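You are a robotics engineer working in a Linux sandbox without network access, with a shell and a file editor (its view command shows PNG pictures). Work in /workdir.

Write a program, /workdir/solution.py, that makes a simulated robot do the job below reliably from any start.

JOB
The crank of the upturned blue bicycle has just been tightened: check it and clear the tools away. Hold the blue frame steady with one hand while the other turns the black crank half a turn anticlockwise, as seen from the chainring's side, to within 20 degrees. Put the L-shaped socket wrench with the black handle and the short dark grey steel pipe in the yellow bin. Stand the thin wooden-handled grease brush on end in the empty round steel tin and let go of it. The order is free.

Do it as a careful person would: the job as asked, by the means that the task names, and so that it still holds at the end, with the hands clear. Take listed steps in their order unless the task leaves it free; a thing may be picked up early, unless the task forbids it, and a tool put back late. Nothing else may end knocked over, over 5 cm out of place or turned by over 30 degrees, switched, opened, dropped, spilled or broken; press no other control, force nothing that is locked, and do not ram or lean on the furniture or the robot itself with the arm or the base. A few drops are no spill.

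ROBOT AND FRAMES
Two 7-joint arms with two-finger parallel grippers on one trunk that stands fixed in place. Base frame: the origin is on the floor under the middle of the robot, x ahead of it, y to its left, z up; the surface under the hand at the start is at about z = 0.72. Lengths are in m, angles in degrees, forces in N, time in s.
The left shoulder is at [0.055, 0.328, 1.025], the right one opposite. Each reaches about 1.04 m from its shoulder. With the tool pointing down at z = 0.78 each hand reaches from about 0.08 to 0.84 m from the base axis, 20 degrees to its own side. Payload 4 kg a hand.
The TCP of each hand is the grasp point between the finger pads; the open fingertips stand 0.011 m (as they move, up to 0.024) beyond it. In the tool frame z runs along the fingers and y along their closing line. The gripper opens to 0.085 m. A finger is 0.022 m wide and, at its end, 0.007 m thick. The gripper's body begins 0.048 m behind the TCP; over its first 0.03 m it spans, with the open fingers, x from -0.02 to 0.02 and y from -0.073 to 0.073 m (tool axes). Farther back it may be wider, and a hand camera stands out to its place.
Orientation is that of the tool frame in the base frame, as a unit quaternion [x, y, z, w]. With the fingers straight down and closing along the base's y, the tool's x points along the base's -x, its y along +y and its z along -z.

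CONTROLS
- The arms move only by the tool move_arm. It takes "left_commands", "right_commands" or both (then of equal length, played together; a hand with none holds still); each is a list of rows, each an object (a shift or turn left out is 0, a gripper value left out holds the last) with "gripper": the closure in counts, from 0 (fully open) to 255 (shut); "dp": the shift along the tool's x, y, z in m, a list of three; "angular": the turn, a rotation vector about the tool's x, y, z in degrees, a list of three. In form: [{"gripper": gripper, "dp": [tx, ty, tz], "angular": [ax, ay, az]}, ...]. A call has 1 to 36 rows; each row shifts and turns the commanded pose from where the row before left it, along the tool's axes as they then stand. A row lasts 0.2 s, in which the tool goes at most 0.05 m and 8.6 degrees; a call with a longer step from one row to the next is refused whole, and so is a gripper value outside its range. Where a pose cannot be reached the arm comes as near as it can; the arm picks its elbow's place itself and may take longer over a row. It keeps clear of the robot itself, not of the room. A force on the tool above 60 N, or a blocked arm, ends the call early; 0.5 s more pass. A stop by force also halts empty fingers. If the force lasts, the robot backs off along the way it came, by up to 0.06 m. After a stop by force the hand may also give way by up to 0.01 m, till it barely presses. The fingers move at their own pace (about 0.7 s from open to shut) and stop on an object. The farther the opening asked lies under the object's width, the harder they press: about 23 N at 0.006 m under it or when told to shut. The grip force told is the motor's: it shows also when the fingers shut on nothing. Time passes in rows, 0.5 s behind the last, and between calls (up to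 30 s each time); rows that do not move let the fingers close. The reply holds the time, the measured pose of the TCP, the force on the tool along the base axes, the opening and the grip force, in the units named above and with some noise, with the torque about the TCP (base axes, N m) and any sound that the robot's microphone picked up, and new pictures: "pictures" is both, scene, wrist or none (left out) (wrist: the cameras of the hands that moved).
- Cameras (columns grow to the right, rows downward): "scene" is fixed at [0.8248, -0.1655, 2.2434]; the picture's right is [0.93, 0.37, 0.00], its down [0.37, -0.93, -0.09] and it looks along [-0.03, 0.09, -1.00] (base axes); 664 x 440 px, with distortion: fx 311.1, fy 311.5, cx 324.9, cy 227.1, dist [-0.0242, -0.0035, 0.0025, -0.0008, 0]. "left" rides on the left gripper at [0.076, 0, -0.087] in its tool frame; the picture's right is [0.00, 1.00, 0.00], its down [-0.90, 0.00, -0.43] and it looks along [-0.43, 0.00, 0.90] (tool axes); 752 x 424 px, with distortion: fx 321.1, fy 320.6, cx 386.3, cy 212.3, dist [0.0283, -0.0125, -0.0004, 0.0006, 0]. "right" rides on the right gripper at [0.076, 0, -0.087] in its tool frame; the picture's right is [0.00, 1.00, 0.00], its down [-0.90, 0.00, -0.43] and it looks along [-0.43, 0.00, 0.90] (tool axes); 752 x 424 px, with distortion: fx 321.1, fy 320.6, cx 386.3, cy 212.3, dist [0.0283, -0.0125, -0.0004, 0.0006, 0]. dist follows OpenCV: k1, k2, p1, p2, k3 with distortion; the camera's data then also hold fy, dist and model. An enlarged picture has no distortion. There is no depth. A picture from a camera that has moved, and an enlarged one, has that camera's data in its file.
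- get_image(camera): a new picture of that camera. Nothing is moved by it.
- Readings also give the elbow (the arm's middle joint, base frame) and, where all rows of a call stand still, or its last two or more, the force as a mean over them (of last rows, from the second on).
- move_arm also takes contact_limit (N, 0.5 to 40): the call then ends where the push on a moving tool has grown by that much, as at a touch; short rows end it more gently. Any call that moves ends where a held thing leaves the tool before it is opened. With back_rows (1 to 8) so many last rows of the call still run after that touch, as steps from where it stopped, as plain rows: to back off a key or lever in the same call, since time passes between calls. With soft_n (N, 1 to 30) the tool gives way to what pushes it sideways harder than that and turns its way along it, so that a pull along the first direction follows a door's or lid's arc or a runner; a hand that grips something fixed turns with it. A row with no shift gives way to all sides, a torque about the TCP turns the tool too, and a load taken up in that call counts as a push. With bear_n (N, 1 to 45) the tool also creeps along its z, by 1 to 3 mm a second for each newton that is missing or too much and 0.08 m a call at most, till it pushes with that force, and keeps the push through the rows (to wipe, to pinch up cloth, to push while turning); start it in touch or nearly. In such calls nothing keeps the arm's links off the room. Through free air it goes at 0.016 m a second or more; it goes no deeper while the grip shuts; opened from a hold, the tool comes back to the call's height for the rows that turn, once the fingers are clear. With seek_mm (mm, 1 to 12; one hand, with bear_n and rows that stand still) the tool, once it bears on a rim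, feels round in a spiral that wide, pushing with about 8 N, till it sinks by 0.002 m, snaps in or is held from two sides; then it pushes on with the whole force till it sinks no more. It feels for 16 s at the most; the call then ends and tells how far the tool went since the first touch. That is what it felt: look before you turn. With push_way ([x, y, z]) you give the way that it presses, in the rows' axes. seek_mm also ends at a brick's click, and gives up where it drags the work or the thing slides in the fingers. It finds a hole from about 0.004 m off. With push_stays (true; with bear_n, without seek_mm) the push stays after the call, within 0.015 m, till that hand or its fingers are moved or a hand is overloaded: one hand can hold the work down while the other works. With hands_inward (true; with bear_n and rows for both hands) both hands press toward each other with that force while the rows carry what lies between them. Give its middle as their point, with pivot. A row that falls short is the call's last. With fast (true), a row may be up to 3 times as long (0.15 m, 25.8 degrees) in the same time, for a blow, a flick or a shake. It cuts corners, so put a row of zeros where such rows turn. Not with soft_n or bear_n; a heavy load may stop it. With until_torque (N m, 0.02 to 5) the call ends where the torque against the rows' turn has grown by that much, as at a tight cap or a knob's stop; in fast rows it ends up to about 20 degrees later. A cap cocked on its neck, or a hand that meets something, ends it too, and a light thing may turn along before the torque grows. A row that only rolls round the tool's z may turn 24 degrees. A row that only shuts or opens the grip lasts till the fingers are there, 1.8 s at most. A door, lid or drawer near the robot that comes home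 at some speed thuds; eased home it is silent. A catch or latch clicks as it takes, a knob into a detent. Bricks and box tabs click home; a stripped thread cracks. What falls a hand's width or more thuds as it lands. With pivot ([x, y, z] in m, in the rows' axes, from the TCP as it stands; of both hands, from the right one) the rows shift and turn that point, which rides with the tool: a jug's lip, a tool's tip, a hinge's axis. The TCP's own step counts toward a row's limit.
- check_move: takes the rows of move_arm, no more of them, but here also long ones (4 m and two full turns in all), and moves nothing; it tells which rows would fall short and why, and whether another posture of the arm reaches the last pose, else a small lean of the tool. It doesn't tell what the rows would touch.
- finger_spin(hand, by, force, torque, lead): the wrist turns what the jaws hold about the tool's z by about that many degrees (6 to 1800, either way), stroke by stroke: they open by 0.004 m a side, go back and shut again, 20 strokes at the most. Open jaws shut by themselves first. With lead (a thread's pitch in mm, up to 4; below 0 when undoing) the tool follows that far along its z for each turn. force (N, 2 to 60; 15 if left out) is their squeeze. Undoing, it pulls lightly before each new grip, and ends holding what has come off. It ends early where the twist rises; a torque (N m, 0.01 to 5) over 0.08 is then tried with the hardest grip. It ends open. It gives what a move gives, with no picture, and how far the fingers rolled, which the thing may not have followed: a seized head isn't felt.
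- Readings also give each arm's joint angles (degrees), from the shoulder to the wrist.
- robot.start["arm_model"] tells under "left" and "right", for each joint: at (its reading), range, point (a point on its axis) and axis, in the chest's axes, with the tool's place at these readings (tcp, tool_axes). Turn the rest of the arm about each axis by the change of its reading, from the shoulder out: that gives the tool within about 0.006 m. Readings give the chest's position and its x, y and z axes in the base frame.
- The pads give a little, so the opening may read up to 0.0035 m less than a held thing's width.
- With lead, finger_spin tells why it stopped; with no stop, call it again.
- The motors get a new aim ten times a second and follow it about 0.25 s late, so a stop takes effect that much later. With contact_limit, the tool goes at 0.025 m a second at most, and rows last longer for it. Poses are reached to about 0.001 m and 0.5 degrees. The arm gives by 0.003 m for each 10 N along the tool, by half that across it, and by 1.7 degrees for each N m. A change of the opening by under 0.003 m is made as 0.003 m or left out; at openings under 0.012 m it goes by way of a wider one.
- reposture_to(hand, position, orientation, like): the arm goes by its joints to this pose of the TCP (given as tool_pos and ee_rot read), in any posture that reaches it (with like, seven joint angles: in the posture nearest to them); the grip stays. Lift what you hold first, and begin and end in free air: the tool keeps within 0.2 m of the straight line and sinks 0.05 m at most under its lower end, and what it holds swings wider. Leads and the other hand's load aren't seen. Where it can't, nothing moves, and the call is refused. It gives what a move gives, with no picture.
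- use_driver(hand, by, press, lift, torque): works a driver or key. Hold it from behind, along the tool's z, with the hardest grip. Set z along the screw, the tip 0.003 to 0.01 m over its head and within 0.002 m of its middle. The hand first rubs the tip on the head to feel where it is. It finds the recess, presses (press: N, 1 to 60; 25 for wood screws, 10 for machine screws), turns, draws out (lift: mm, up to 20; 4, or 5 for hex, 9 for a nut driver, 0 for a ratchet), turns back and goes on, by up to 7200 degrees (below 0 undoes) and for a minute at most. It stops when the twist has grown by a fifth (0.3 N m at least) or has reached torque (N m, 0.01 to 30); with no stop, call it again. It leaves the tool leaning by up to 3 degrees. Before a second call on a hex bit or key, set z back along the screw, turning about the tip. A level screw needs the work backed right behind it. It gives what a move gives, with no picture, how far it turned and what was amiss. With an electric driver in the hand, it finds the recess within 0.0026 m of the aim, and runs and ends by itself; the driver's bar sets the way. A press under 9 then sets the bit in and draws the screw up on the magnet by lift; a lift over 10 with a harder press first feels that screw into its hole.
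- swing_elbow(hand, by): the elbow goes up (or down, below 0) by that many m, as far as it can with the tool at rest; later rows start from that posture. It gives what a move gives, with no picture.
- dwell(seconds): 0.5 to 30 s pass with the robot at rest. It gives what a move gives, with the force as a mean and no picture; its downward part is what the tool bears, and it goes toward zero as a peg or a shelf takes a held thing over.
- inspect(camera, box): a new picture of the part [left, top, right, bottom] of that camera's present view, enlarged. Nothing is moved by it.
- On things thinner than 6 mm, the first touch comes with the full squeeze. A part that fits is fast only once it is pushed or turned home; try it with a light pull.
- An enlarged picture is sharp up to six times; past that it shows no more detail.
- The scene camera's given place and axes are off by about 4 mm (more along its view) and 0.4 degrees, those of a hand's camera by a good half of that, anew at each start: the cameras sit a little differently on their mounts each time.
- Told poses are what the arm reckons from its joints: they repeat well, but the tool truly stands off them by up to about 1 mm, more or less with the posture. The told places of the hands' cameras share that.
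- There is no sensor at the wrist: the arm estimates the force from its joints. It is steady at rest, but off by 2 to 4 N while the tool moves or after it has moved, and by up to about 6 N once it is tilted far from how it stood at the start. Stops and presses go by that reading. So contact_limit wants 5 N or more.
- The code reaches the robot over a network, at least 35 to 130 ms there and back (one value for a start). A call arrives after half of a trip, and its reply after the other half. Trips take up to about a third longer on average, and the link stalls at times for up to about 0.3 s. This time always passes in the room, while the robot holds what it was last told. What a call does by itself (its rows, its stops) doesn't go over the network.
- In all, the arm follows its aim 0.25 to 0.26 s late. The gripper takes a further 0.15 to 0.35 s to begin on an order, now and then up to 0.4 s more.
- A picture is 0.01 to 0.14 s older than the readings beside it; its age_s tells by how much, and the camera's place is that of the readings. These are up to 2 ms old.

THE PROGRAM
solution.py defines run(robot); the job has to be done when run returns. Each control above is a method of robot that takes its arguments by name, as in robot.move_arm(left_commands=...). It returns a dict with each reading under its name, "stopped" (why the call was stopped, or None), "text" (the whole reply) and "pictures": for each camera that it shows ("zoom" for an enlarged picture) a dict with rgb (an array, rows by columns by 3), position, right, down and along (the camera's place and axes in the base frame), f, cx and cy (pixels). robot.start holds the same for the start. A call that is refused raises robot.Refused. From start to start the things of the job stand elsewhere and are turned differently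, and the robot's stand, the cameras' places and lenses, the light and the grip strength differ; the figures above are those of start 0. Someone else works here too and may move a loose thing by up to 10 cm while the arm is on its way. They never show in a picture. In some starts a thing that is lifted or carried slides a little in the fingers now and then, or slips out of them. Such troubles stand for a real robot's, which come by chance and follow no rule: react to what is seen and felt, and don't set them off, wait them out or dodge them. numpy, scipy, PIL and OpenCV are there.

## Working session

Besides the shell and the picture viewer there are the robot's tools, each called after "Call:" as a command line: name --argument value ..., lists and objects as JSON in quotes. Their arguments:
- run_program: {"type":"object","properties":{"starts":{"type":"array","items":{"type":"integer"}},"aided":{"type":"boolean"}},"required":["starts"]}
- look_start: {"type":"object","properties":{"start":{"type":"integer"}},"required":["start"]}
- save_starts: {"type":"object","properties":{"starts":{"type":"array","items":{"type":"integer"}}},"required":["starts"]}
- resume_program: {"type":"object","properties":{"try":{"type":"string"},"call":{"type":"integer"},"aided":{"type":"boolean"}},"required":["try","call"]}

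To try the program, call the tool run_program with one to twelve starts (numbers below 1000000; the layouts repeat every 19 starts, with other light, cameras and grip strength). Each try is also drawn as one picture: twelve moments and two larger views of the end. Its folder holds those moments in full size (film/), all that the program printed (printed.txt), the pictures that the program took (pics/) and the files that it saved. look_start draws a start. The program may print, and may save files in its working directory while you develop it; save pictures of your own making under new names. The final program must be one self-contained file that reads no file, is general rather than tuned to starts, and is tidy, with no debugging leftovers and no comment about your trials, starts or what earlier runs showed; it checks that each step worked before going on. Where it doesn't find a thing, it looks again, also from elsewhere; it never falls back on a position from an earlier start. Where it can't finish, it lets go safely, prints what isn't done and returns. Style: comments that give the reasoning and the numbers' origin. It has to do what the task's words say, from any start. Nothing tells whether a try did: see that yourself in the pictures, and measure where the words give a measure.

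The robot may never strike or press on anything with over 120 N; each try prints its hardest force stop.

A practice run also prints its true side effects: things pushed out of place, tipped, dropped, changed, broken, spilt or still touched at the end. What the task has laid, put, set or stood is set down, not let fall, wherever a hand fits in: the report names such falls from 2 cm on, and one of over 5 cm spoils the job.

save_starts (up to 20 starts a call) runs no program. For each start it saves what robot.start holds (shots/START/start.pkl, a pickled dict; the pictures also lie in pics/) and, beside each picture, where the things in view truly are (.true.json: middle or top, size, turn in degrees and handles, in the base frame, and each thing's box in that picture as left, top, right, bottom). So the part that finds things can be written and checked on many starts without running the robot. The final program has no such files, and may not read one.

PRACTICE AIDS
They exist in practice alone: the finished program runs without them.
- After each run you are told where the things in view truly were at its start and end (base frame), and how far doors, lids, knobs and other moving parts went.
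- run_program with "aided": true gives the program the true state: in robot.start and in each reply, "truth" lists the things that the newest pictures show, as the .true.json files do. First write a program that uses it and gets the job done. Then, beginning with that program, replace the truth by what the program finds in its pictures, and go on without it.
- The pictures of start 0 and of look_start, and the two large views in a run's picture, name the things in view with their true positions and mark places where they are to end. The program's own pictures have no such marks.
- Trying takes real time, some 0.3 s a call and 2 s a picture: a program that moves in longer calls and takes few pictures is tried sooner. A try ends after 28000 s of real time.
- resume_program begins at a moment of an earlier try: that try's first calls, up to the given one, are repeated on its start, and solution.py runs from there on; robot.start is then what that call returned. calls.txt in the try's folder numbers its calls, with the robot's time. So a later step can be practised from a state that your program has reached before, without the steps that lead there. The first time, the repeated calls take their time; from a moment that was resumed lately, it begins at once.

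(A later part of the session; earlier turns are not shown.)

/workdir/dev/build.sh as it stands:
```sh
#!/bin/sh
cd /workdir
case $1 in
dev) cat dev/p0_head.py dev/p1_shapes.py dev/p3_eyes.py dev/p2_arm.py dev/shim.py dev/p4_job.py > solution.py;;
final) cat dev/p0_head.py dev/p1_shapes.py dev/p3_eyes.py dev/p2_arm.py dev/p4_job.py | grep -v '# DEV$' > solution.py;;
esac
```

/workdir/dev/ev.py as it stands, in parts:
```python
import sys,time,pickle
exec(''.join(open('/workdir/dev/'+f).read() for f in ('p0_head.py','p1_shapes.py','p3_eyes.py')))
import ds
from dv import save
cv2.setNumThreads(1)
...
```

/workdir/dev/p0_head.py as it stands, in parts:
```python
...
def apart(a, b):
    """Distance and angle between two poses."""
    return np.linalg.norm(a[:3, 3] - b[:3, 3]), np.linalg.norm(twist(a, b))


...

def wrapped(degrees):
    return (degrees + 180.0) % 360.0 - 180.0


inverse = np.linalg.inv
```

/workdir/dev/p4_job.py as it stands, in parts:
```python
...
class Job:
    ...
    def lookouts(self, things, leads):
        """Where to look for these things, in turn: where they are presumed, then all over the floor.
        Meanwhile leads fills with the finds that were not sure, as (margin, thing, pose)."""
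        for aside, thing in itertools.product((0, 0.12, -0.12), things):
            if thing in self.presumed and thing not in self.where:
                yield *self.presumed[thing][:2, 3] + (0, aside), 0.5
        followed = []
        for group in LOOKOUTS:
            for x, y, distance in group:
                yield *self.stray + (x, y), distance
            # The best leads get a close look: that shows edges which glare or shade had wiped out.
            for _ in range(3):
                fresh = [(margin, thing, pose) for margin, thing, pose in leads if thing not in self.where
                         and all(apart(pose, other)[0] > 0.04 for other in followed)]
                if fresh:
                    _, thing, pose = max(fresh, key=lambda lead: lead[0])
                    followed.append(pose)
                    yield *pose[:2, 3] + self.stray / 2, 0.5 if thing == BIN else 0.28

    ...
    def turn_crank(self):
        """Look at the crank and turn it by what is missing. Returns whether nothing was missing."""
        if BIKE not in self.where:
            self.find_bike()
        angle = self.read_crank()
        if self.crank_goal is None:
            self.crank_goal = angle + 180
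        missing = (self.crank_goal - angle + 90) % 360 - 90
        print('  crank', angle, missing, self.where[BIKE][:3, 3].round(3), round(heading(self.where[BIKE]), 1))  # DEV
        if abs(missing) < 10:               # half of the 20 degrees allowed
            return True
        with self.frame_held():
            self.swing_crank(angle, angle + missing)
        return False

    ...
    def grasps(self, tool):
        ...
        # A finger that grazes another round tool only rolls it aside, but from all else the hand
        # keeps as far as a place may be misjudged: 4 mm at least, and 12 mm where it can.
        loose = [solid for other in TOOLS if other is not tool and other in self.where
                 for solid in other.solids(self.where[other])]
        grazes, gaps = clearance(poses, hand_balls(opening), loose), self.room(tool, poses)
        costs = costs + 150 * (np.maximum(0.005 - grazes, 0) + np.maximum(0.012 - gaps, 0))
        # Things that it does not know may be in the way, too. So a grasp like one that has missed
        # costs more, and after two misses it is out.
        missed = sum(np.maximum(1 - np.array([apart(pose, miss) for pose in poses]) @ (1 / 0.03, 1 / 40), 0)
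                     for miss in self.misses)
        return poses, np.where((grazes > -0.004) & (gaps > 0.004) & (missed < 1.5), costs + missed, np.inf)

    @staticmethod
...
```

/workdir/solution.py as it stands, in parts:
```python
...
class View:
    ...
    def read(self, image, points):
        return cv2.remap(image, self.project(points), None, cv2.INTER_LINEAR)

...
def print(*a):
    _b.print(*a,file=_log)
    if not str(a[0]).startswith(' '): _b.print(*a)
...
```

```bash
cd /workdir/dev; sh build.sh final; cd ..; wc solution.py; grep -n "DEV\|dbg\|print(" solution.py; awk 'length>105 {print FILENAME": "FNR": "length}' solution.py; python3 - <<'E'
import ast,collections,re
src=open('solution.py').read(); t=ast.parse(src)
names=collections.Counter(re.findall(r'[A-Za-z_]\w*',re.sub(r'#.*|"""[\s\S]*?"""','',src)))
print('once:',[n for n in {x.name for x in ast.walk(t) if isinstance(x,(ast.FunctionDef,ast.ClassDef))}|{x.id for x in ast.walk(t) if isinstance(x,ast.Name) and isinstance(x.ctx,ast.Store)}|{x.attr for x in ast.walk(t) if isinstance(x,ast.Attribute) and isinstance(x.ctx,ast.Store)} if names[n]<2])
for f in ast.walk(t):
    if isinstance(f,ast.FunctionDef):
        st={x.id for x in ast.walk(f) if isinstance(x,ast.Name) and isinstance(x.ctx,ast.Store)}|{a.arg for a in f.args.args}
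        ld={x.id for x in ast.walk(f) if isinstance(x,ast.Name) and isinstance(x.ctx,ast.Load)}
        u=st-ld-{'_'}
        if u: print(f.name,u)
E
sed -n 455,600p solution.py
```

```text
 1695 11516 87502 solution.py
1673:                print(f"Looking again: {lost}.")
1676:                print(f"Looking again: {trouble}.")
1695:    print("Not done: " + "; ".join(undone) + "." if undone else "Each step is seen to be done.")
solution.py: 1149: 106
solution.py: 1354: 108
solution.py: 1356: 107
once: ['run', 'wrapped', '__str__']

def likeliest(views, sketch, poses, reach, count, least_share=0.0):
    """The poses that fit best; those with too little in view come last."""
    worth, shares = merits(views, sketch, poses, reach)
    return np.asarray(poses)[np.argsort((shares < least_share) - worth)[:count]]


def fit(views, sketch, poses, steps, halvings=5):
    """Shift and turn each of the poses, in its own frame and by ever smaller steps (x, y, z, and
    degrees about them), to where the sketch fits the views best. The worse half drops out after
    each round. Returns the best pose, its merit, and the share of the sketch that is in view."""
    poses = begun = np.array(poses)
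    ways = np.array(list(itertools.product(*[(0, -step, step) if step else (0,) for step in steps])))
    for level in range(halvings):
        moves = np.tile(np.eye(4), (len(ways), 1, 1))
        moves[:, :3, 3] = ways[:, :3] / 2 ** level
        moves[:, :3, :3] = Rotation.from_rotvec(ways[:, 3:] / 2 ** level, degrees=True).as_matrix()
        reach = max(steps[:3]) / 2 ** level if level < halvings - 1 else 0
        for _ in range(6):
            trials = poses[:, None] @ moves
            worth, shares = np.reshape(merits(views, sketch, trials.reshape(-1, 4, 4), reach),
                                       (2, len(poses), -1))
            # A shift has to be worth something, so that a pose stays as it is in any direction
            # that the picture says nothing about.
            moved = np.abs((inverse(begun)[:, None] @ trials)[..., :3, 3]).sum(-1) / max(steps[:3])
            index = np.arange(len(poses)), (worth - 0.01 * moved).argmax(1)
            poses = trials[index]
            if not index[1].any():
                break
        order = np.argsort(-worth[index])[:max(len(poses) // 2, 3)]
        poses, begun, worth, shares = (a[order] for a in (poses, begun, worth[index], shares[index]))
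    return poses[0], worth[0], shares[0]


def in_view(merit, share):
    """How well the part of a sketch that is in view fits."""
    return (merit - UNSEEN * (1 - share)) / max(share, 0.01)


# ---------------------------------------------------------------- what lies on the floor

def sketch_wrench():
    (butt, neck, radius), (_, _, thin), _, shank, socket = WRENCH.bars
    handle, shaft = (neck, butt, radius), (neck, (0.066, 0, 0), thin)
    # A hard shadow has the same outline. But the handle is bluish, never greenish as the pipe is,
    # and it is dark up to its shoulders; the head is darker than the shank.
    head = [(spot((x, 0.006, 0.005)), spot((x, 0.016, 0.005))) for x in (0.075, 0.079)]
    shoulders = [(spot((0.012, y, 0)), spot((0.021, y, 0))) for y in (-0.008, 0.008)]
    return Sketch((2.5, EDGE, sides(*handle)), (1, EDGE, end(*handle) + end(butt, neck, radius)),
                  (1.5, EDGE, sides(*shaft)), (1.5, EDGE, sides(*shank)), (1, EDGE, sides(*socket)),
                  (1, DARKER, flanks(*handle)), (1.4, DARKER, head + shoulders),
                  (1.8, 2 * BLUER, flanks(*handle)), (-1.5, GREENER, flanks(*handle)),
                  (-3, EDGE, beyond(*handle) + beyond(neck, butt, thin)),
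                  (-0.5, EDGE, sides(*shaft[:2], radius)), (-2, YELLOW, across(neck, butt, 0.003, 0)))


def sketch_pipe():
    (a, b, radius), = PIPE.bars
    # Unlike its shadow it is greenish, and gets darker toward its sides. Unlike pliers and other
    # things of its width, it looks the same all along.
    return Sketch((3, EDGE, sides(a, b, radius)), (2, EDGE, end(a, b, radius) + end(b, a, radius)),
                  (0.6, DARKER, across(a, b, radius - 0.002, radius + 0.002)),
                  (2.5, 2 * DARKER, across(a, b, 0.009, 0.005)),
                  (1.2, 2 * GREENER, across(a, b, 0, radius + 0.004)),
                  (-2, EDGE, beyond(a, b, radius) + beyond(b, a, radius)),
                  (-7, 2 * DARKER, lengthwise(a, b, radius)), (-1.5, YELLOW, across(a, b, 0.004, 0)))


def sketch_brush():
    (butt, neck, radius), ferrule, bristles = BRUSH.bars
    handle = neck, butt, radius
    # The bare metal of the ferrule, between wood and reddish bristles, tells which end is which.
    band = [(spot(x * X), spot(0.046 * X)) for x in (0.022, 0.07)]
    return Sketch((3, EDGE, sides(*handle)), (1.5, EDGE, sides(*ferrule) + sides(*bristles)),
                  (1, EDGE, end(*handle) + end(*bristles)), (0.7, WARMER, flanks(*handle)),
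                  (1.5, YELLOWER, flanks(*handle)), (2, WARMER, band),
                  (-1.5, EDGE, beyond(*handle) + beyond(*bristles)),
                  (-3, YELLOW, across(ferrule[0], bristles[1], 0.004, 0)))


def sketch_bin():
    def outline(x, y, z, corners):
        corners = np.multiply(corners, (x, y, z))
        return [probe for a, b in zip(corners, corners[1:]) for probe in line(along(a, b, 0.015))]

    rim, front = [(1, 1, 1), (-1, 1, 1), (-1, -1, 1), (1, -1, 1)], [(1, -1, 1), (1, 1, 1)]
    x, y = np.subtract(BIN_HALF, 0.002)
    # The side walls stand out beyond the low lip, which tells the front from the back.
    tips = [probe for side in (0.0715, -0.0715)
            for probe in line(along((0.09, side, BIN_TOP), (x, side, BIN_TOP)))]
    return Sketch((4, EDGE, outline(x, y, BIN_TOP, rim)), (1, EDGE, outline(x, y, BIN_LIP, front)),
                  (1.5, EDGE, outline(0.111, 0.069, BIN_FLOOR, rim + rim[:1])),
                  (1.5, YELLOW, outline(0.108, 0.065, BIN_TOP - 0.005, rim)), (1, YELLOW, tips))


def sketch_tin():
    # Rim and floor together tell it from lids and rings. A jar's lid of the same width has an
    # orange wall, too; the tin's is plain steel.
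    return Sketch((3, EDGE, line(circle(TIN_TOP * Z, TIN_RADIUS - 0.001))),
                  (2, EDGE, line(circle(TIN_FLOOR * Z, TIN_RADIUS - 0.0015))),
                  (-3, REDDER, radial(TIN_TOP * Z, TIN_RADIUS - 0.0005, TIN_RADIUS - 0.009)))


# For each thing: its sketch, and the merit that it needs. That is about the most that anything else
# on a workshop floor gets from the sketch; the thing itself gets 0.1 to 0.3 more.
LOOKS = {WRENCH: (sketch_wrench(), 0.43), PIPE: (sketch_pipe(), 0.4), BRUSH: (sketch_brush(), 0.53),
         BIN: (sketch_bin(), 0.47), TIN: (sketch_tin(), 0.33)}
SURE = 0.06             # a thing that fits this much better than that needs no second look


def guesses(view, sketch, resting, level, yaws):
    """Poses worth a closer look, for a thing that has the pose resting at the base's origin. The
    edges of its sketch that lie level high in its frame are slid over a map of that plane."""
    cell, half = 0.0025, 60
    xs, ys = np.arange(0.2, 1.05, cell), np.arange(-0.85, 0.85, cell)
    rgb, good = view.from_above(view.picture["rgb"], xs, ys, resting[2, 3] + level)
    if not good.any():
        return []
    left, top, width, height = cv2.boundingRect(good.astype(np.uint8))
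    part = np.s_[top:top + height, left:left + width]
    maps = cv2.GaussianBlur(features(rgb[part])[..., :3] * good[part][..., None], (0, 0), 1.0)
    maps = cv2.copyMakeBorder(maps, half, half, half, half, cv2.BORDER_CONSTANT)
    used = (np.abs(sketch.probes[:, 0, 2] - level) < 0.01) & sketch.kinds[:, :3].any(1)
    edge, _, yellow = sketch.kinds[used, :3].T
    yellow *= sketch.weights[used] > 0      # a tool in the bin mirrors its colour
    poses = []
    for yaw in yaws:
        turned = turn(Z, yaw) @ resting
        spots = sketch.spots(turned[None], 100 * Z)[0].reshape(-1, 2, 3)[used]
        dx, dy = unit(spots[:, 1, :2] - spots[:, 0, :2]).T
        wanted = np.column_stack([edge * (dx * dx - dy * dy), edge * 2 * dx * dy, yellow])
        score = np.zeros((height, width), np.float32)
        for (u, v), weights in zip((spots[:, 0, :2] / cell).round().astype(int) + half,
                                   wanted * sketch.weights[used, None]):
            score += cv2.transform(maps[v:v + height, u:u + width], weights[None])
        peaks = np.flatnonzero((score == cv2.dilate(score, np.ones((7, 7), np.uint8))) & (score > 0))
        poses += [shift(xs[left + k % width], ys[top + k // width]) @ turned
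                  for k in peaks[np.argsort(-score.flat[peaks])[:40]]]
    return poses


def sidesteps(poses):
    """The poses, and those just beside them: a thing's shadow makes a second, poorer fit next to it."""
    return np.vstack([np.array(poses) @ shift(y=aside) for aside in (0, -0.007, 0.007)])
```

```bash
cd /workdir/dev; python3 - <<'E'
s=open('p0_head.py').read()
w='''def wrapped(degrees):
    return (degrees + 180.0) % 360.0 - 180.0


'''
s=s.replace(w,''); open('p0_head.py','w').write(s)
open('shim.py','a').write(w)
e=open('ev.py').read().replace("import ds\n","import ds\n"+w,1); open('ev.py','w').write(e)
s=open('p3_eyes.py').read().replace('trials','tried'); open('p3_eyes.py','w').write(s)
s=open('p4_job.py').read()
s=s.replace('''        print('  crank', angle, missing,''','''        print('  crank', angle, missing,''')
old='''        missed = sum(np.maximum(1 - np.array([apart(pose, miss) for pose in poses]) @ (1 / 0.03, 1 / 40), 0)
                     for miss in self.misses)
        return poses, np.where((grazes > -0.004) & (gaps > 0.004) & (missed < 1.5), costs + missed, np.inf)
'''
new='''        unlike = [np.array([apart(pose, miss) for pose in poses]) @ (1 / 0.03, 1 / 40)
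                  for miss in self.misses]
        missed = sum(np.maximum(1 - difference, 0) for difference in unlike)
        feasible = (grazes > -0.004) & (gaps > 0.004) & (missed < 1.5)
        return poses, np.where(feasible, costs + missed, np.inf)
'''
assert old in s; s=s.replace(old,new)
old='''                fresh = [(margin, thing, pose) for margin, thing, pose in leads if thing not in self.where
                         and all(apart(pose, other)[0] > 0.04 for other in followed)]
'''
new='''                fresh = [(margin, thing, pose) for margin, thing, pose in leads
                         if thing not in self.where
                         and all(apart(pose, other)[0] > 0.04 for other in followed)]
'''
assert old in s; s=s.replace(old,new)
open('p4_job.py','w').write(s)
E
sh build.sh final; cd ..; awk 'length>105 {print FILENAME": "FNR": "length}' solution.py; grep -n -i "trial\|start \|earlier\|run \|runs\b\|debug\|open(" solution.py | cut -c1-160; python3 -c "
import importlib.util as u; s=u.spec_from_file_location('s','solution.py'); m=u.module_from_spec(s); s.loader.exec_module(m); print('imports ok')"; rm -rf __pycache__; sed -n 595,635p solution.py
```

```text
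124:    x runs along the first bar, which is the one to grip; holds are the places along it where
644:    """What shows how far a held tool has slid: the edges that run across it."""
1023:# The hand's pose in a frame at its camera whose z axis is a line of sight. That line runs 15 degrees
1359:        """From over a grasp down into it; the last stretch runs along the fingers."""
1618:    # ------------------------------------------------------------ one step, from start to end
imports ok


def find(thing, view, near=None):
    """The best pose for a thing on the floor, and by how much it fits better than a look-alike
    would. If too little of it shows only a tenth of that counts, which is never SURE. Near a pose
    where it is expected, it may be largely hidden and needs less proof."""
    sketch, needed = LOOKS[thing]
    steps = np.array((0.004, 0.004, 0, 0, 0, 0 if thing == TIN else 3))
    resting = shift(z=FLOOR + (thing.radius if isinstance(thing, Tool) else 0))
    level, turns = {BIN: (BIN_TOP, 360), TIN: (TIN_TOP, 1), PIPE: (0, 180)}.get(thing, (0, 360))
    poses = [pose for side_up in ((0, 180) if thing is WRENCH else (0,))
             for pose in guesses(view, sketch, resting @ turn(X, side_up), level, range(0, turns, 5))]
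    rough = []          # each a pose, the share of the sketch that must be in view, and a credit
    if poses:
        poses = likeliest([view], sketch, sidesteps(poses), 0.004, 24, least_share=0.6)
        best, _, _ = fit([view], sketch, poses, steps)
        # Only both its ends tell a tool from other bars; bin and tin may be hidden a little more.
        rough.append((best, 0.85 if isinstance(thing, Tool) else 0.7, 0))
    if near is not None:
        lying = shift(*near[:2, 3]) @ turn(Z, heading(near)) @ resting
        rough.append((lying @ turn(X, 180 if near[2, 2] < 0 else 0), 0.2, SURE))
    found = [(None, -1)]
    for guess, least_share, credit in rough:
        around = sidesteps([guess @ turn(Z, askew) for askew in (0, -4, 4)])
        pose, merit, share = fit([view], sketch, around, steps / 2, 4)
        found.append((pose, in_view(merit, share) + credit - needed if share > least_share
                      else min(merit - needed, (merit - needed) / 10)))
    return max(found, key=lambda entry: entry[1])


def find_standing(views, tin):
    """The pose of the brush where it stands in the tin, or None. Only its handle shows. It takes
    views from two sides, since in one alone anything that lies behind the tin can stand in for it."""
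    butt, _, radius = BRUSH.bars[0]
    handle = (0, 0, 0), butt, radius
    sketch = Sketch((3, EDGE, sides(*handle)), (0.7, EDGE, end(*handle)),
                    (1, WARMER, flanks(*handle)), (1, YELLOWER, flanks(*handle)))
    room, length = TIN_RADIUS - radius, BRUSH.bars[-1][1][0]
    feet = [foot for off, count in ((0, 1), (room / 2, 6), (room, 12))
            for foot in circle(TIN_FLOOR * Z, off, count=count)]
    poses = [tin @ aimed(foot, rim - foot, Y) @ turn(Y, 90) @ shift(-length)
```

```bash
cd /workdir && wc -l solution.py && python3 -c "import solution; print('ok')" && grep -c DEV solution.py; ls runs | tail -5
```

```text
1694 solution.py
ok
0
038_start1019
038_start1020
038_start1021
038_start1022
038_start1023
```

Call:
run_program --starts '[1024,1025,1026,1027,1028,1029,1030,1031,1032,1033]'

```text
start 1024: the program ran to its end; ended at 377 s after 156 calls; force stops 0; side effects: none; picture: runs/039_start1024/film.png
truly, at the start (base frame, m): bicycle frame middle [0.969, 0.11, 1.018], turned -90.0 degrees; crank middle [0.914, 0.061, 1.289], turned to -0.5 degrees (shut 0.0, open 360.0); socket wrench middle [0.753, -0.122, 0.73], turned -168.0 degrees; spares bin middle [0.372, 0.31, 0.782], turned -115.0 degrees; steel pipe middle [0.797, -0.184, 0.732], turned -157.0 degrees; grease brush middle [0.369, -0.13, 0.727], turned -177.0 degrees; open tin middle [0.559, -0.114, 0.757], turned 12.0 degrees
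truly, at the end (base frame, m): bicycle frame middle [0.969, 0.11, 1.018], turned -90.0 degrees; crank middle [0.91, 0.083, 1.277], turned to 181.0 degrees (shut 0.0, open 360.0); socket wrench middle [0.367, 0.301, 0.734], turned -25.0 degrees; spares bin middle [0.372, 0.31, 0.782], turned -115.0 degrees; steel pipe middle [0.388, 0.362, 0.736], turned -25.0 degrees; grease brush middle [0.562, -0.074, 0.808], turned -105.0 degrees; open tin middle [0.558, -0.107, 0.757], turned 9.0 degrees; black bicycle middle [0.516, 0.876, 1.161], turned -90.0 degrees; pedal middle [0.363, -0.741, 0.73], turned -10.0 degrees
truly, parts that move: crank turns from 0 (shut) to 360 (open) degrees: -0.5 at the start, -1.4 to 181 on the way, 181 at the end; chain turns from -100 (shut) to 100 (open) degrees: 8.6 at the start, -3.5 to 8.6 on the way, -3.5 at the end; chain turns from -100 (shut) to 100 (open) degrees: 4.4 at the start, 4.4 to 4.6 on the way, 4.6 at the end; chain turns from -100 (shut) to 100 (open) degrees: 8.6 at the start, 8.6 to 8.8 on the way, 8.8 at the end; rear derailleur turns from -14 (shut) to 14 (open) degrees: -0.4 at the start, -1 to -0.4 on the way, -1 at the end; chain turns from -100 (shut) to 100 (open) degrees: -7.9 at the start, -7.9 to -7.4 on the way, -7.4 at the end; chain turns from -100 (shut) to 100 (open) degrees: 13.7 at the start, 13.7 to 13.7 on the way, 13.7 at the end; chain turns from -100 (shut) to 100 (open) degrees: 3.9 at the start, 3.9 to 3.9 on the way, 3.9 at the end
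Each step is seen to be done.

start 1025: the program ran to its end; ended at 396 s after 169 calls; force stops 0; side effects: none; picture: runs/039_start1025/film.png
truly, at the start (base frame, m): bicycle frame middle [0.969, 0.11, 1.018], turned -90.0 degrees; crank middle [0.914, 0.061, 1.289], turned to -0.5 degrees (shut 0.0, open 360.0); socket wrench middle [0.753, -0.122, 0.73], turned -168.0 degrees; spares bin middle [0.311, 0.254, 0.782], turned 19.0 degrees; steel pipe middle [0.797, -0.184, 0.732], turned -157.0 degrees; grease brush middle [0.37, 0.027, 0.727], turned 120.0 degrees; open tin middle [0.525, -0.145, 0.757], turned 103.0 degrees
truly, at the end (base frame, m): bicycle frame middle [0.972, 0.111, 1.018], turned -90.0 degrees; crank middle [0.913, 0.083, 1.278], turned to 179.0 degrees (shut 0.0, open 360.0); socket wrench middle [0.298, 0.249, 0.734], turned -70.0 degrees; spares bin middle [0.311, 0.254, 0.782], turned 19.0 degrees; steel pipe middle [0.278, 0.231, 0.747], turned -71.0 degrees; grease brush middle [0.548, -0.181, 0.807], turned 106.0 degrees; open tin middle [0.532, -0.152, 0.757], turned 97.0 degrees; black bicycle middle [0.516, 0.876, 1.161], turned -90.0 degrees; pedal middle [0.363, -0.741, 0.73], turned -10.0 degrees
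truly, parts that move: crank turns from 0 (shut) to 360 (open) degrees: -0.5 at the start, -1.4 to 179.1 on the way, 179 at the end; chain turns from -100 (shut) to 100 (open) degrees: 8.6 at the start, 3.6 to 8.6 on the way, 3.6 at the end; chain turns from -100 (shut) to 100 (open) degrees: 4.4 at the start, 4.4 to 4.5 on the way, 4.5 at the end; chain turns from -100 (shut) to 100 (open) degrees: 8.6 at the start, 8.6 to 8.7 on the way, 8.7 at the end; rear derailleur turns from -14 (shut) to 14 (open) degrees: -0.4 at the start, -1 to -0.4 on the way, -1 at the end; chain turns from -100 (shut) to 100 (open) degrees: -7.9 at the start, -7.9 to -7.9 on the way, -7.9 at the end; chain turns from -100 (shut) to 100 (open) degrees: 13.7 at the start, 13.7 to 13.7 on the way, 13.7 at the end; chain turns from -100 (shut) to 100 (open) degrees: 3.9 at the start, 3.9 to 3.9 on the way, 3.9 at the end
Each step is seen to be done.

start 1026: the program ran to its end; ended at 378 s after 156 calls; force stops 0; side effects: none; picture: runs/039_start1026/film.png
truly, at the start (base frame, m): bicycle frame middle [0.969, 0.11, 1.018], turned -90.0 degrees; crank middle [0.914, 0.061, 1.289], turned to -0.5 degrees (shut 0.0, open 360.0); socket wrench middle [0.753, -0.122, 0.73], turned -168.0 degrees; spares bin middle [0.363, 0.399, 0.782], turned -156.0 degrees; steel pipe middle [0.797, -0.184, 0.732], turned -157.0 degrees; grease brush middle [0.515, -0.037, 0.727], turned 100.0 degrees; open tin middle [0.406, -0.388, 0.757], turned 108.0 degrees
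truly, at the end (base frame, m): bicycle frame middle [0.969, 0.11, 1.018], turned -90.0 degrees; crank middle [0.91, 0.083, 1.278], turned to 179.8 degrees (shut 0.0, open 360.0); socket wrench middle [0.349, 0.394, 0.734], turned -66.0 degrees; spares bin middle [0.363, 0.399, 0.782], turned -156.0 degrees; steel pipe middle [0.416, 0.418, 0.736], turned -66.0 degrees; grease brush middle [0.402, -0.424, 0.807], turned 84.0 degrees; open tin middle [0.405, -0.39, 0.757], turned 109.0 degrees; black bicycle middle [0.516, 0.876, 1.161], turned -90.0 degrees; pedal middle [0.363, -0.741, 0.73], turned -10.0 degrees
truly, parts that move: crank turns from 0 (shut) to 360 (open) degrees: -0.5 at the start, -1.4 to 179.8 on the way, 179.8 at the end; chain turns from -100 (shut) to 100 (open) degrees: 4.4 at the start, 3.6 to 4.6 on the way, 3.6 at the end; rear derailleur turns from -14 (shut) to 14 (open) degrees: -0.4 at the start, -1 to -0.4 on the way, -1 at the end; chain turns from -100 (shut) to 100 (open) degrees: 4.4 at the start, 4.4 to 4.6 on the way, 4.6 at the end; chain turns from -100 (shut) to 100 (open) degrees: -7.9 at the start, -7.9 to -7.4 on the way, -7.4 at the end; chain turns from -100 (shut) to 100 (open) degrees: 13.7 at the start, 13.7 to 13.7 on the way, 13.7 at the end; chain turns from -100 (shut) to 100 (open) degrees: 3.9 at the start, 3.6 to 3.9 on the way, 3.6 at the end; chain turns from -100 (shut) to 100 (open) degrees: 8.6 at the start, 8.6 to 8.8 on the way, 8.8 at the end
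Each step is seen to be done.

start 1027: the program ran to its end; ended at 396 s after 162 calls; force stops 0; side effects: none; picture: runs/039_start1027/film.png
truly, at the start (base frame, m): bicycle frame middle [0.969, 0.11, 1.018], turned -90.0 degrees; crank middle [0.914, 0.061, 1.289], turned to -0.5 degrees (shut 0.0, open 360.0); socket wrench middle [0.753, -0.122, 0.73], turned -168.0 degrees; spares bin middle [0.447, 0.428, 0.782], turned 165.0 degrees; steel pipe middle [0.797, -0.184, 0.732], turned -157.0 degrees; grease brush middle [0.496, -0.09, 0.727], turned -147.0 degrees; open tin middle [0.304, -0.306, 0.757], turned -25.0 degrees
truly, at the end (base frame, m): bicycle frame middle [0.969, 0.11, 1.018], turned -90.0 degrees; crank middle [0.91, 0.083, 1.278], turned to 179.3 degrees (shut 0.0, open 360.0); socket wrench middle [0.436, 0.438, 0.734], turned -106.0 degrees; spares bin middle [0.448, 0.428, 0.782], turned 165.0 degrees; steel pipe middle [0.506, 0.427, 0.736], turned -105.0 degrees; grease brush middle [0.279, -0.34, 0.807], turned 63.0 degrees; open tin middle [0.298, -0.313, 0.757], turned -26.0 degrees; black bicycle middle [0.516, 0.876, 1.161], turned -90.0 degrees; pedal middle [0.363, -0.741, 0.73], turned -10.0 degrees
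truly, parts that move: crank turns from 0 (shut) to 360 (open) degrees: -0.5 at the start, -1.4 to 179.3 on the way, 179.3 at the end; chain turns from -100 (shut) to 100 (open) degrees: 8.6 at the start, -3.5 to 8.6 on the way, -3.5 at the end; chain turns from -100 (shut) to 100 (open) degrees: 4.4 at the start, 4.4 to 4.6 on the way, 4.6 at the end; chain turns from -100 (shut) to 100 (open) degrees: 8.6 at the start, 8.6 to 8.8 on the way, 8.8 at the end; rear derailleur turns from -14 (shut) to 14 (open) degrees: -0.4 at the start, -1 to -0.4 on the way, -1 at the end; chain turns from -100 (shut) to 100 (open) degrees: -7.9 at the start, -7.9 to -7.4 on the way, -7.4 at the end; chain turns from -100 (shut) to 100 (open) degrees: 13.7 at the start, 13.7 to 13.7 on the way, 13.7 at the end; chain turns from -100 (shut) to 100 (open) degrees: 3.9 at the start, 3.6 to 3.9 on the way, 3.6 at the end
Each step is seen to be done.

start 1028: the program ran to its end; ended at 369 s after 150 calls; force stops 0; side effects: none; picture: runs/039_start1028/film.png
truly, at the start (base frame, m): bicycle frame middle [0.969, 0.06, 1.018], turned -90.0 degrees; crank middle [0.914, 0.011, 1.289], turned to -0.5 degrees (shut 0.0, open 360.0); socket wrench middle [0.753, -0.172, 0.73], turned -168.0 degrees; spares bin middle [0.375, 0.339, 0.782], turned 88.0 degrees; steel pipe middle [0.797, -0.234, 0.732], turned -157.0 degrees; grease brush middle [0.34, -0.021, 0.727], turned 85.0 degrees; open tin middle [0.561, -0.169, 0.757], turned -4.0 degrees
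truly, at the end (base frame, m): bicycle frame middle [0.969, 0.06, 1.018], turned -90.0 degrees; crank middle [0.91, 0.033, 1.278], turned to 180.2 degrees (shut 0.0, open 360.0); socket wrench middle [0.373, 0.34, 0.734], turned -1.0 degrees; spares bin middle [0.375, 0.339, 0.782], turned 88.0 degrees; steel pipe middle [0.362, 0.336, 0.746], turned 175.0 degrees; grease brush middle [0.55, -0.207, 0.807], turned 80.0 degrees; open tin middle [0.559, -0.175, 0.757], turned -5.0 degrees; black bicycle middle [0.516, 0.826, 1.161], turned -90.0 degrees
truly, parts that move: crank turns from 0 (shut) to 360 (open) degrees: -0.5 at the start, -0.9 to 180.2 on the way, 180.2 at the end; lower fork legs slides from 0 (shut) to 35 (open) mm: 0.5 at the start, 0.4 to 0.5 on the way, 0.4 at the end; rear derailleur turns from -14 (shut) to 14 (open) degrees: -0.4 at the start, -0.4 to -0.4 on the way, -0.4 at the end; chain turns from -100 (shut) to 100 (open) degrees: 13.7 at the start, 13.7 to 13.7 on the way, 13.7 at the end; chain turns from -100 (shut) to 100 (open) degrees: -7.9 at the start, -7.9 to -7.9 on the way, -7.9 at the end; chain turns from -100 (shut) to 100 (open) degrees: 3.9 at the start, 3.6 to 3.9 on the way, 3.6 at the end; chain turns from -100 (shut) to 100 (open) degrees: 4.4 at the start, 4.4 to 4.5 on the way, 4.5 at the end; chain turns from -100 (shut) to 100 (open) degrees: -3.3 at the start, -3.8 to -3.3 on the way, -3.8 at the end
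Each step is seen to be done.

start 1029: the program ran to its end; ended at 413 s after 176 calls; force stops 0; side effects: none; picture: runs/039_start1029/film.png
truly, at the start (base frame, m): bicycle frame middle [0.969, 0.06, 1.018], turned -90.0 degrees; crank middle [0.914, 0.011, 1.289], turned to -0.5 degrees (shut 0.0, open 360.0); socket wrench middle [0.753, -0.172, 0.73], turned -168.0 degrees; spares bin middle [0.332, 0.256, 0.782], turned 101.0 degrees; steel pipe middle [0.797, -0.234, 0.732], turned -157.0 degrees; grease brush middle [0.389, 0.02, 0.727], turned -177.0 degrees; open tin middle [0.426, -0.352, 0.757], turned -159.0 degrees
truly, at the end (base frame, m): bicycle frame middle [0.969, 0.06, 1.018], turned -90.0 degrees; crank middle [0.91, 0.033, 1.278], turned to 180.8 degrees (shut 0.0, open 360.0); socket wrench middle [0.331, 0.273, 0.734], turned -169.0 degrees; spares bin middle [0.332, 0.256, 0.782], turned 101.0 degrees; steel pipe middle [0.325, 0.308, 0.747], turned 12.0 degrees; grease brush middle [0.415, -0.389, 0.808], turned 86.0 degrees; open tin middle [0.424, -0.358, 0.757], turned -160.0 degrees; black bicycle middle [0.516, 0.826, 1.161], turned -90.0 degrees
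truly, parts that move: crank turns from 0 (shut) to 360 (open) degrees: -0.5 at the start, -0.9 to 180.8 on the way, 180.8 at the end; lower fork legs slides from 0 (shut) to 35 (open) mm: 0.5 at the start, 0.4 to 0.5 on the way, 0.4 at the end; rear derailleur turns from -14 (shut) to 14 (open) degrees: -0.4 at the start, -0.4 to -0.4 on the way, -0.4 at the end; chain turns from -100 (shut) to 100 (open) degrees: 13.7 at the start, 13.7 to 13.7 on the way, 13.7 at the end; chain turns from -100 (shut) to 100 (open) degrees: -7.9 at the start, -7.9 to -7.9 on the way, -7.9 at the end; chain turns from -100 (shut) to 100 (open) degrees: 3.9 at the start, 3.6 to 3.9 on the way, 3.6 at the end; chain turns from -100 (shut) to 100 (open) degrees: 4.4 at the start, 4.4 to 4.5 on the way, 4.5 at the end; chain turns from -100 (shut) to 100 (open) degrees: -3.3 at the start, -3.8 to -3.3 on the way, -3.8 at the end
Looking again: the grease brush left the fingers.
Each step is seen to be done.

start 1030: the program ran to its end; ended at 403 s after 168 calls; force stops 0; side effects: none; picture: runs/039_start1030/film.png
truly, at the start (base frame, m): bicycle frame middle [0.969, 0.11, 1.018], turned -90.0 degrees; crank middle [0.914, 0.061, 1.289], turned to -0.5 degrees (shut 0.0, open 360.0); socket wrench middle [0.753, -0.122, 0.73], turned -168.0 degrees; spares bin middle [0.375, 0.346, 0.782], turned -30.0 degrees; steel pipe middle [0.797, -0.184, 0.732], turned -157.0 degrees; grease brush middle [0.459, 0.013, 0.727], turned -123.0 degrees; open tin middle [0.419, -0.215, 0.757], turned 64.0 degrees
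truly, at the end (base frame, m): bicycle frame middle [0.969, 0.11, 1.018], turned -90.0 degrees; crank middle [0.91, 0.083, 1.278], turned to 177.3 degrees (shut 0.0, open 360.0); socket wrench middle [0.363, 0.354, 0.734], turned -120.0 degrees; spares bin middle [0.375, 0.346, 0.782], turned -30.0 degrees; steel pipe middle [0.342, 0.359, 0.747], turned -127.0 degrees; grease brush middle [0.406, -0.251, 0.808], turned 87.0 degrees; open tin middle [0.417, -0.22, 0.757], turned 66.0 degrees; black bicycle middle [0.516, 0.876, 1.161], turned -90.0 degrees; pedal middle [0.363, -0.741, 0.73], turned -10.0 degrees
truly, parts that move: crank turns from 0 (shut) to 360 (open) degrees: -0.5 at the start, -1.4 to 177.3 on the way, 177.3 at the end; chain turns from -100 (shut) to 100 (open) degrees: 8.6 at the start, -9.1 to 8.6 on the way, -9.1 at the end; chain turns from -100 (shut) to 100 (open) degrees: 4.4 at the start, 4.4 to 4.6 on the way, 4.6 at the end; chain turns from -100 (shut) to 100 (open) degrees: 8.6 at the start, 8.6 to 8.8 on the way, 8.8 at the end; rear derailleur turns from -14 (shut) to 14 (open) degrees: -0.4 at the start, -1 to -0.4 on the way, -1 at the end; chain turns from -100 (shut) to 100 (open) degrees: -7.9 at the start, -7.9 to -7.9 on the way, -7.9 at the end; chain turns from -100 (shut) to 100 (open) degrees: 13.7 at the start, 13.7 to 13.7 on the way, 13.7 at the end; chain turns from -100 (shut) to 100 (open) degrees: 3.9 at the start, 3.6 to 3.9 on the way, 3.6 at the end
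Looking again: the grease brush is no longer where it was.
Each step is seen to be done.

start 1031: the program ran to its end; ended at 431 s after 173 calls; force stops 0; side effects: none; picture: runs/039_start1031/film.png
truly, at the start (base frame, m): bicycle frame middle [0.969, 0.11, 1.018], turned -90.0 degrees; crank middle [0.914, 0.061, 1.289], turned to -0.5 degrees (shut 0.0, open 360.0); socket wrench middle [0.753, -0.122, 0.73], turned -168.0 degrees; spares bin middle [0.35, 0.373, 0.782], turned 115.0 degrees; steel pipe middle [0.797, -0.184, 0.732], turned -157.0 degrees; grease brush middle [0.338, -0.078, 0.727], turned 23.0 degrees; open tin middle [0.431, -0.343, 0.757], turned -88.0 degrees
truly, at the end (base frame, m): bicycle frame middle [0.97, 0.11, 1.018], turned -90.0 degrees; crank middle [0.91, 0.083, 1.278], turned to 180.6 degrees (shut 0.0, open 360.0); socket wrench middle [0.349, 0.387, 0.734], turned -155.0 degrees; spares bin middle [0.35, 0.373, 0.782], turned 115.0 degrees; steel pipe middle [0.339, 0.418, 0.748], turned -155.0 degrees; grease brush middle [0.411, -0.375, 0.807], turned 59.0 degrees; open tin middle [0.429, -0.348, 0.757], turned -90.0 degrees; black bicycle middle [0.516, 0.876, 1.161], turned -90.0 degrees; pedal middle [0.363, -0.741, 0.73], turned -10.0 degrees
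truly, parts that move: crank turns from 0 (shut) to 360 (open) degrees: -0.5 at the start, -1.4 to 180.6 on the way, 180.6 at the end; chain turns from -100 (shut) to 100 (open) degrees: 8.6 at the start, -3.5 to 8.6 on the way, -3.5 at the end; chain turns from -100 (shut) to 100 (open) degrees: 4.4 at the start, 4.4 to 4.6 on the way, 4.6 at the end; chain turns from -100 (shut) to 100 (open) degrees: 8.6 at the start, 8.6 to 8.8 on the way, 8.8 at the end; rear derailleur turns from -14 (shut) to 14 (open) degrees: -0.4 at the start, -1 to -0.4 on the way, -1 at the end; chain turns from -100 (shut) to 100 (open) degrees: -7.9 at the start, -7.9 to -7.9 on the way, -7.9 at the end; chain turns from -100 (shut) to 100 (open) degrees: 13.7 at the start, 13.7 to 13.7 on the way, 13.7 at the end; chain turns from -100 (shut) to 100 (open) degrees: 3.9 at the start, 3.6 to 3.9 on the way, 3.6 at the end
Looking again: the grease brush is no longer where it was.
Each step is seen to be done.

start 1032: the program ran to its end; ended at 605 s after 263 calls; force stops 0; side effects: none; picture: runs/039_start1032/film.png
truly, at the start (base frame, m): bicycle frame middle [0.969, 0.06, 1.018], turned -90.0 degrees; crank middle [0.914, 0.011, 1.289], turned to -0.5 degrees (shut 0.0, open 360.0); socket wrench middle [0.753, -0.172, 0.73], turned -168.0 degrees; spares bin middle [0.315, 0.044, 0.782], turned 91.0 degrees; steel pipe middle [0.797, -0.234, 0.732], turned -157.0 degrees; grease brush middle [0.286, -0.38, 0.727], turned 44.0 degrees; open tin middle [0.575, -0.12, 0.757], turned -60.0 degrees
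truly, at the end (base frame, m): bicycle frame middle [0.969, 0.06, 1.018], turned -90.0 degrees; crank middle [0.91, 0.032, 1.277], turned to 182.5 degrees (shut 0.0, open 360.0); socket wrench middle [0.32, 0.057, 0.734], turned -178.0 degrees; spares bin middle [0.315, 0.044, 0.782], turned 91.0 degrees; steel pipe middle [0.322, 0.085, 0.748], turned -2.0 degrees; grease brush middle [0.576, -0.084, 0.807], turned -101.0 degrees; open tin middle [0.575, -0.117, 0.757], turned -61.0 degrees; black bicycle middle [0.516, 0.826, 1.161], turned -90.0 degrees
truly, parts that move: crank turns from 0 (shut) to 360 (open) degrees: -0.5 at the start, -0.9 to 182.5 on the way, 182.5 at the end; lower fork legs slides from 0 (shut) to 35 (open) mm: 0.5 at the start, 0.4 to 0.5 on the way, 0.4 at the end; rear derailleur turns from -14 (shut) to 14 (open) degrees: -0.4 at the start, -0.4 to -0.4 on the way, -0.4 at the end; chain turns from -100 (shut) to 100 (open) degrees: 13.7 at the start, 13.7 to 13.7 on the way, 13.7 at the end; chain turns from -100 (shut) to 100 (open) degrees: -7.9 at the start, -7.9 to -7.9 on the way, -7.9 at the end; chain turns from -100 (shut) to 100 (open) degrees: 3.9 at the start, 3.6 to 3.9 on the way, 3.6 at the end; chain turns from -100 (shut) to 100 (open) degrees: 4.4 at the start, 4.4 to 4.5 on the way, 4.5 at the end; chain turns from -100 (shut) to 100 (open) degrees: -3.3 at the start, -3.8 to -3.3 on the way, -3.8 at the end
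Looking again: the grease brush left the fingers.
Looking again: the left hand cannot bring the grease brush into the steel tin.
Looking again: the grease brush is no longer where it was.
Each step is seen to be done.

start 1033: the program ran to its end; ended at 371 s after 157 calls; force stops 0; side effects: none; picture: runs/039_start1033/film.png
truly, at the start (base frame, m): bicycle frame middle [0.969, 0.11, 1.018], turned -90.0 degrees; crank middle [0.914, 0.061, 1.289], turned to -0.5 degrees (shut 0.0, open 360.0); socket wrench middle [0.753, -0.122, 0.73], turned -168.0 degrees; spares bin middle [0.414, 0.309, 0.782], turned 148.0 degrees; steel pipe middle [0.797, -0.184, 0.732], turned -157.0 degrees; grease brush middle [0.394, -0.092, 0.727], turned 172.0 degrees; open tin middle [0.28, -0.187, 0.757], turned 70.0 degrees
truly, at the end (base frame, m): bicycle frame middle [0.969, 0.11, 1.018], turned -90.0 degrees; crank middle [0.91, 0.083, 1.278], turned to 180.4 degrees (shut 0.0, open 360.0); socket wrench middle [0.401, 0.317, 0.734], turned -123.0 degrees; spares bin middle [0.414, 0.309, 0.782], turned 148.0 degrees; steel pipe middle [0.374, 0.33, 0.747], turned -125.0 degrees; grease brush middle [0.254, -0.16, 0.807], turned -51.0 degrees; open tin middle [0.277, -0.184, 0.757], turned 71.0 degrees; black bicycle middle [0.516, 0.876, 1.161], turned -90.0 degrees; pedal middle [0.363, -0.741, 0.73], turned -10.0 degrees
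truly, parts that move: crank turns from 0 (shut) to 360 (open) degrees: -0.5 at the start, -1.4 to 180.4 on the way, 180.4 at the end; chain turns from -100 (shut) to 100 (open) degrees: 4.4 at the start, -9.1 to 4.6 on the way, -9.1 at the end; rear derailleur turns from -14 (shut) to 14 (open) degrees: -0.4 at the start, -1 to -0.4 on the way, -1 at the end; chain turns from -100 (shut) to 100 (open) degrees: 4.4 at the start, 4.4 to 4.6 on the way, 4.6 at the end; chain turns from -100 (shut) to 100 (open) degrees: -7.9 at the start, -7.9 to -7.4 on the way, -7.4 at the end; chain turns from -100 (shut) to 100 (open) degrees: 13.7 at the start, 13.7 to 13.7 on the way, 13.7 at the end; chain turns from -100 (shut) to 100 (open) degrees: 3.9 at the start, 3.6 to 3.9 on the way, 3.6 at the end; chain turns from -100 (shut) to 100 (open) degrees: 8.6 at the start, 8.6 to 8.8 on the way, 8.8 at the end
Each step is seen to be done.
```

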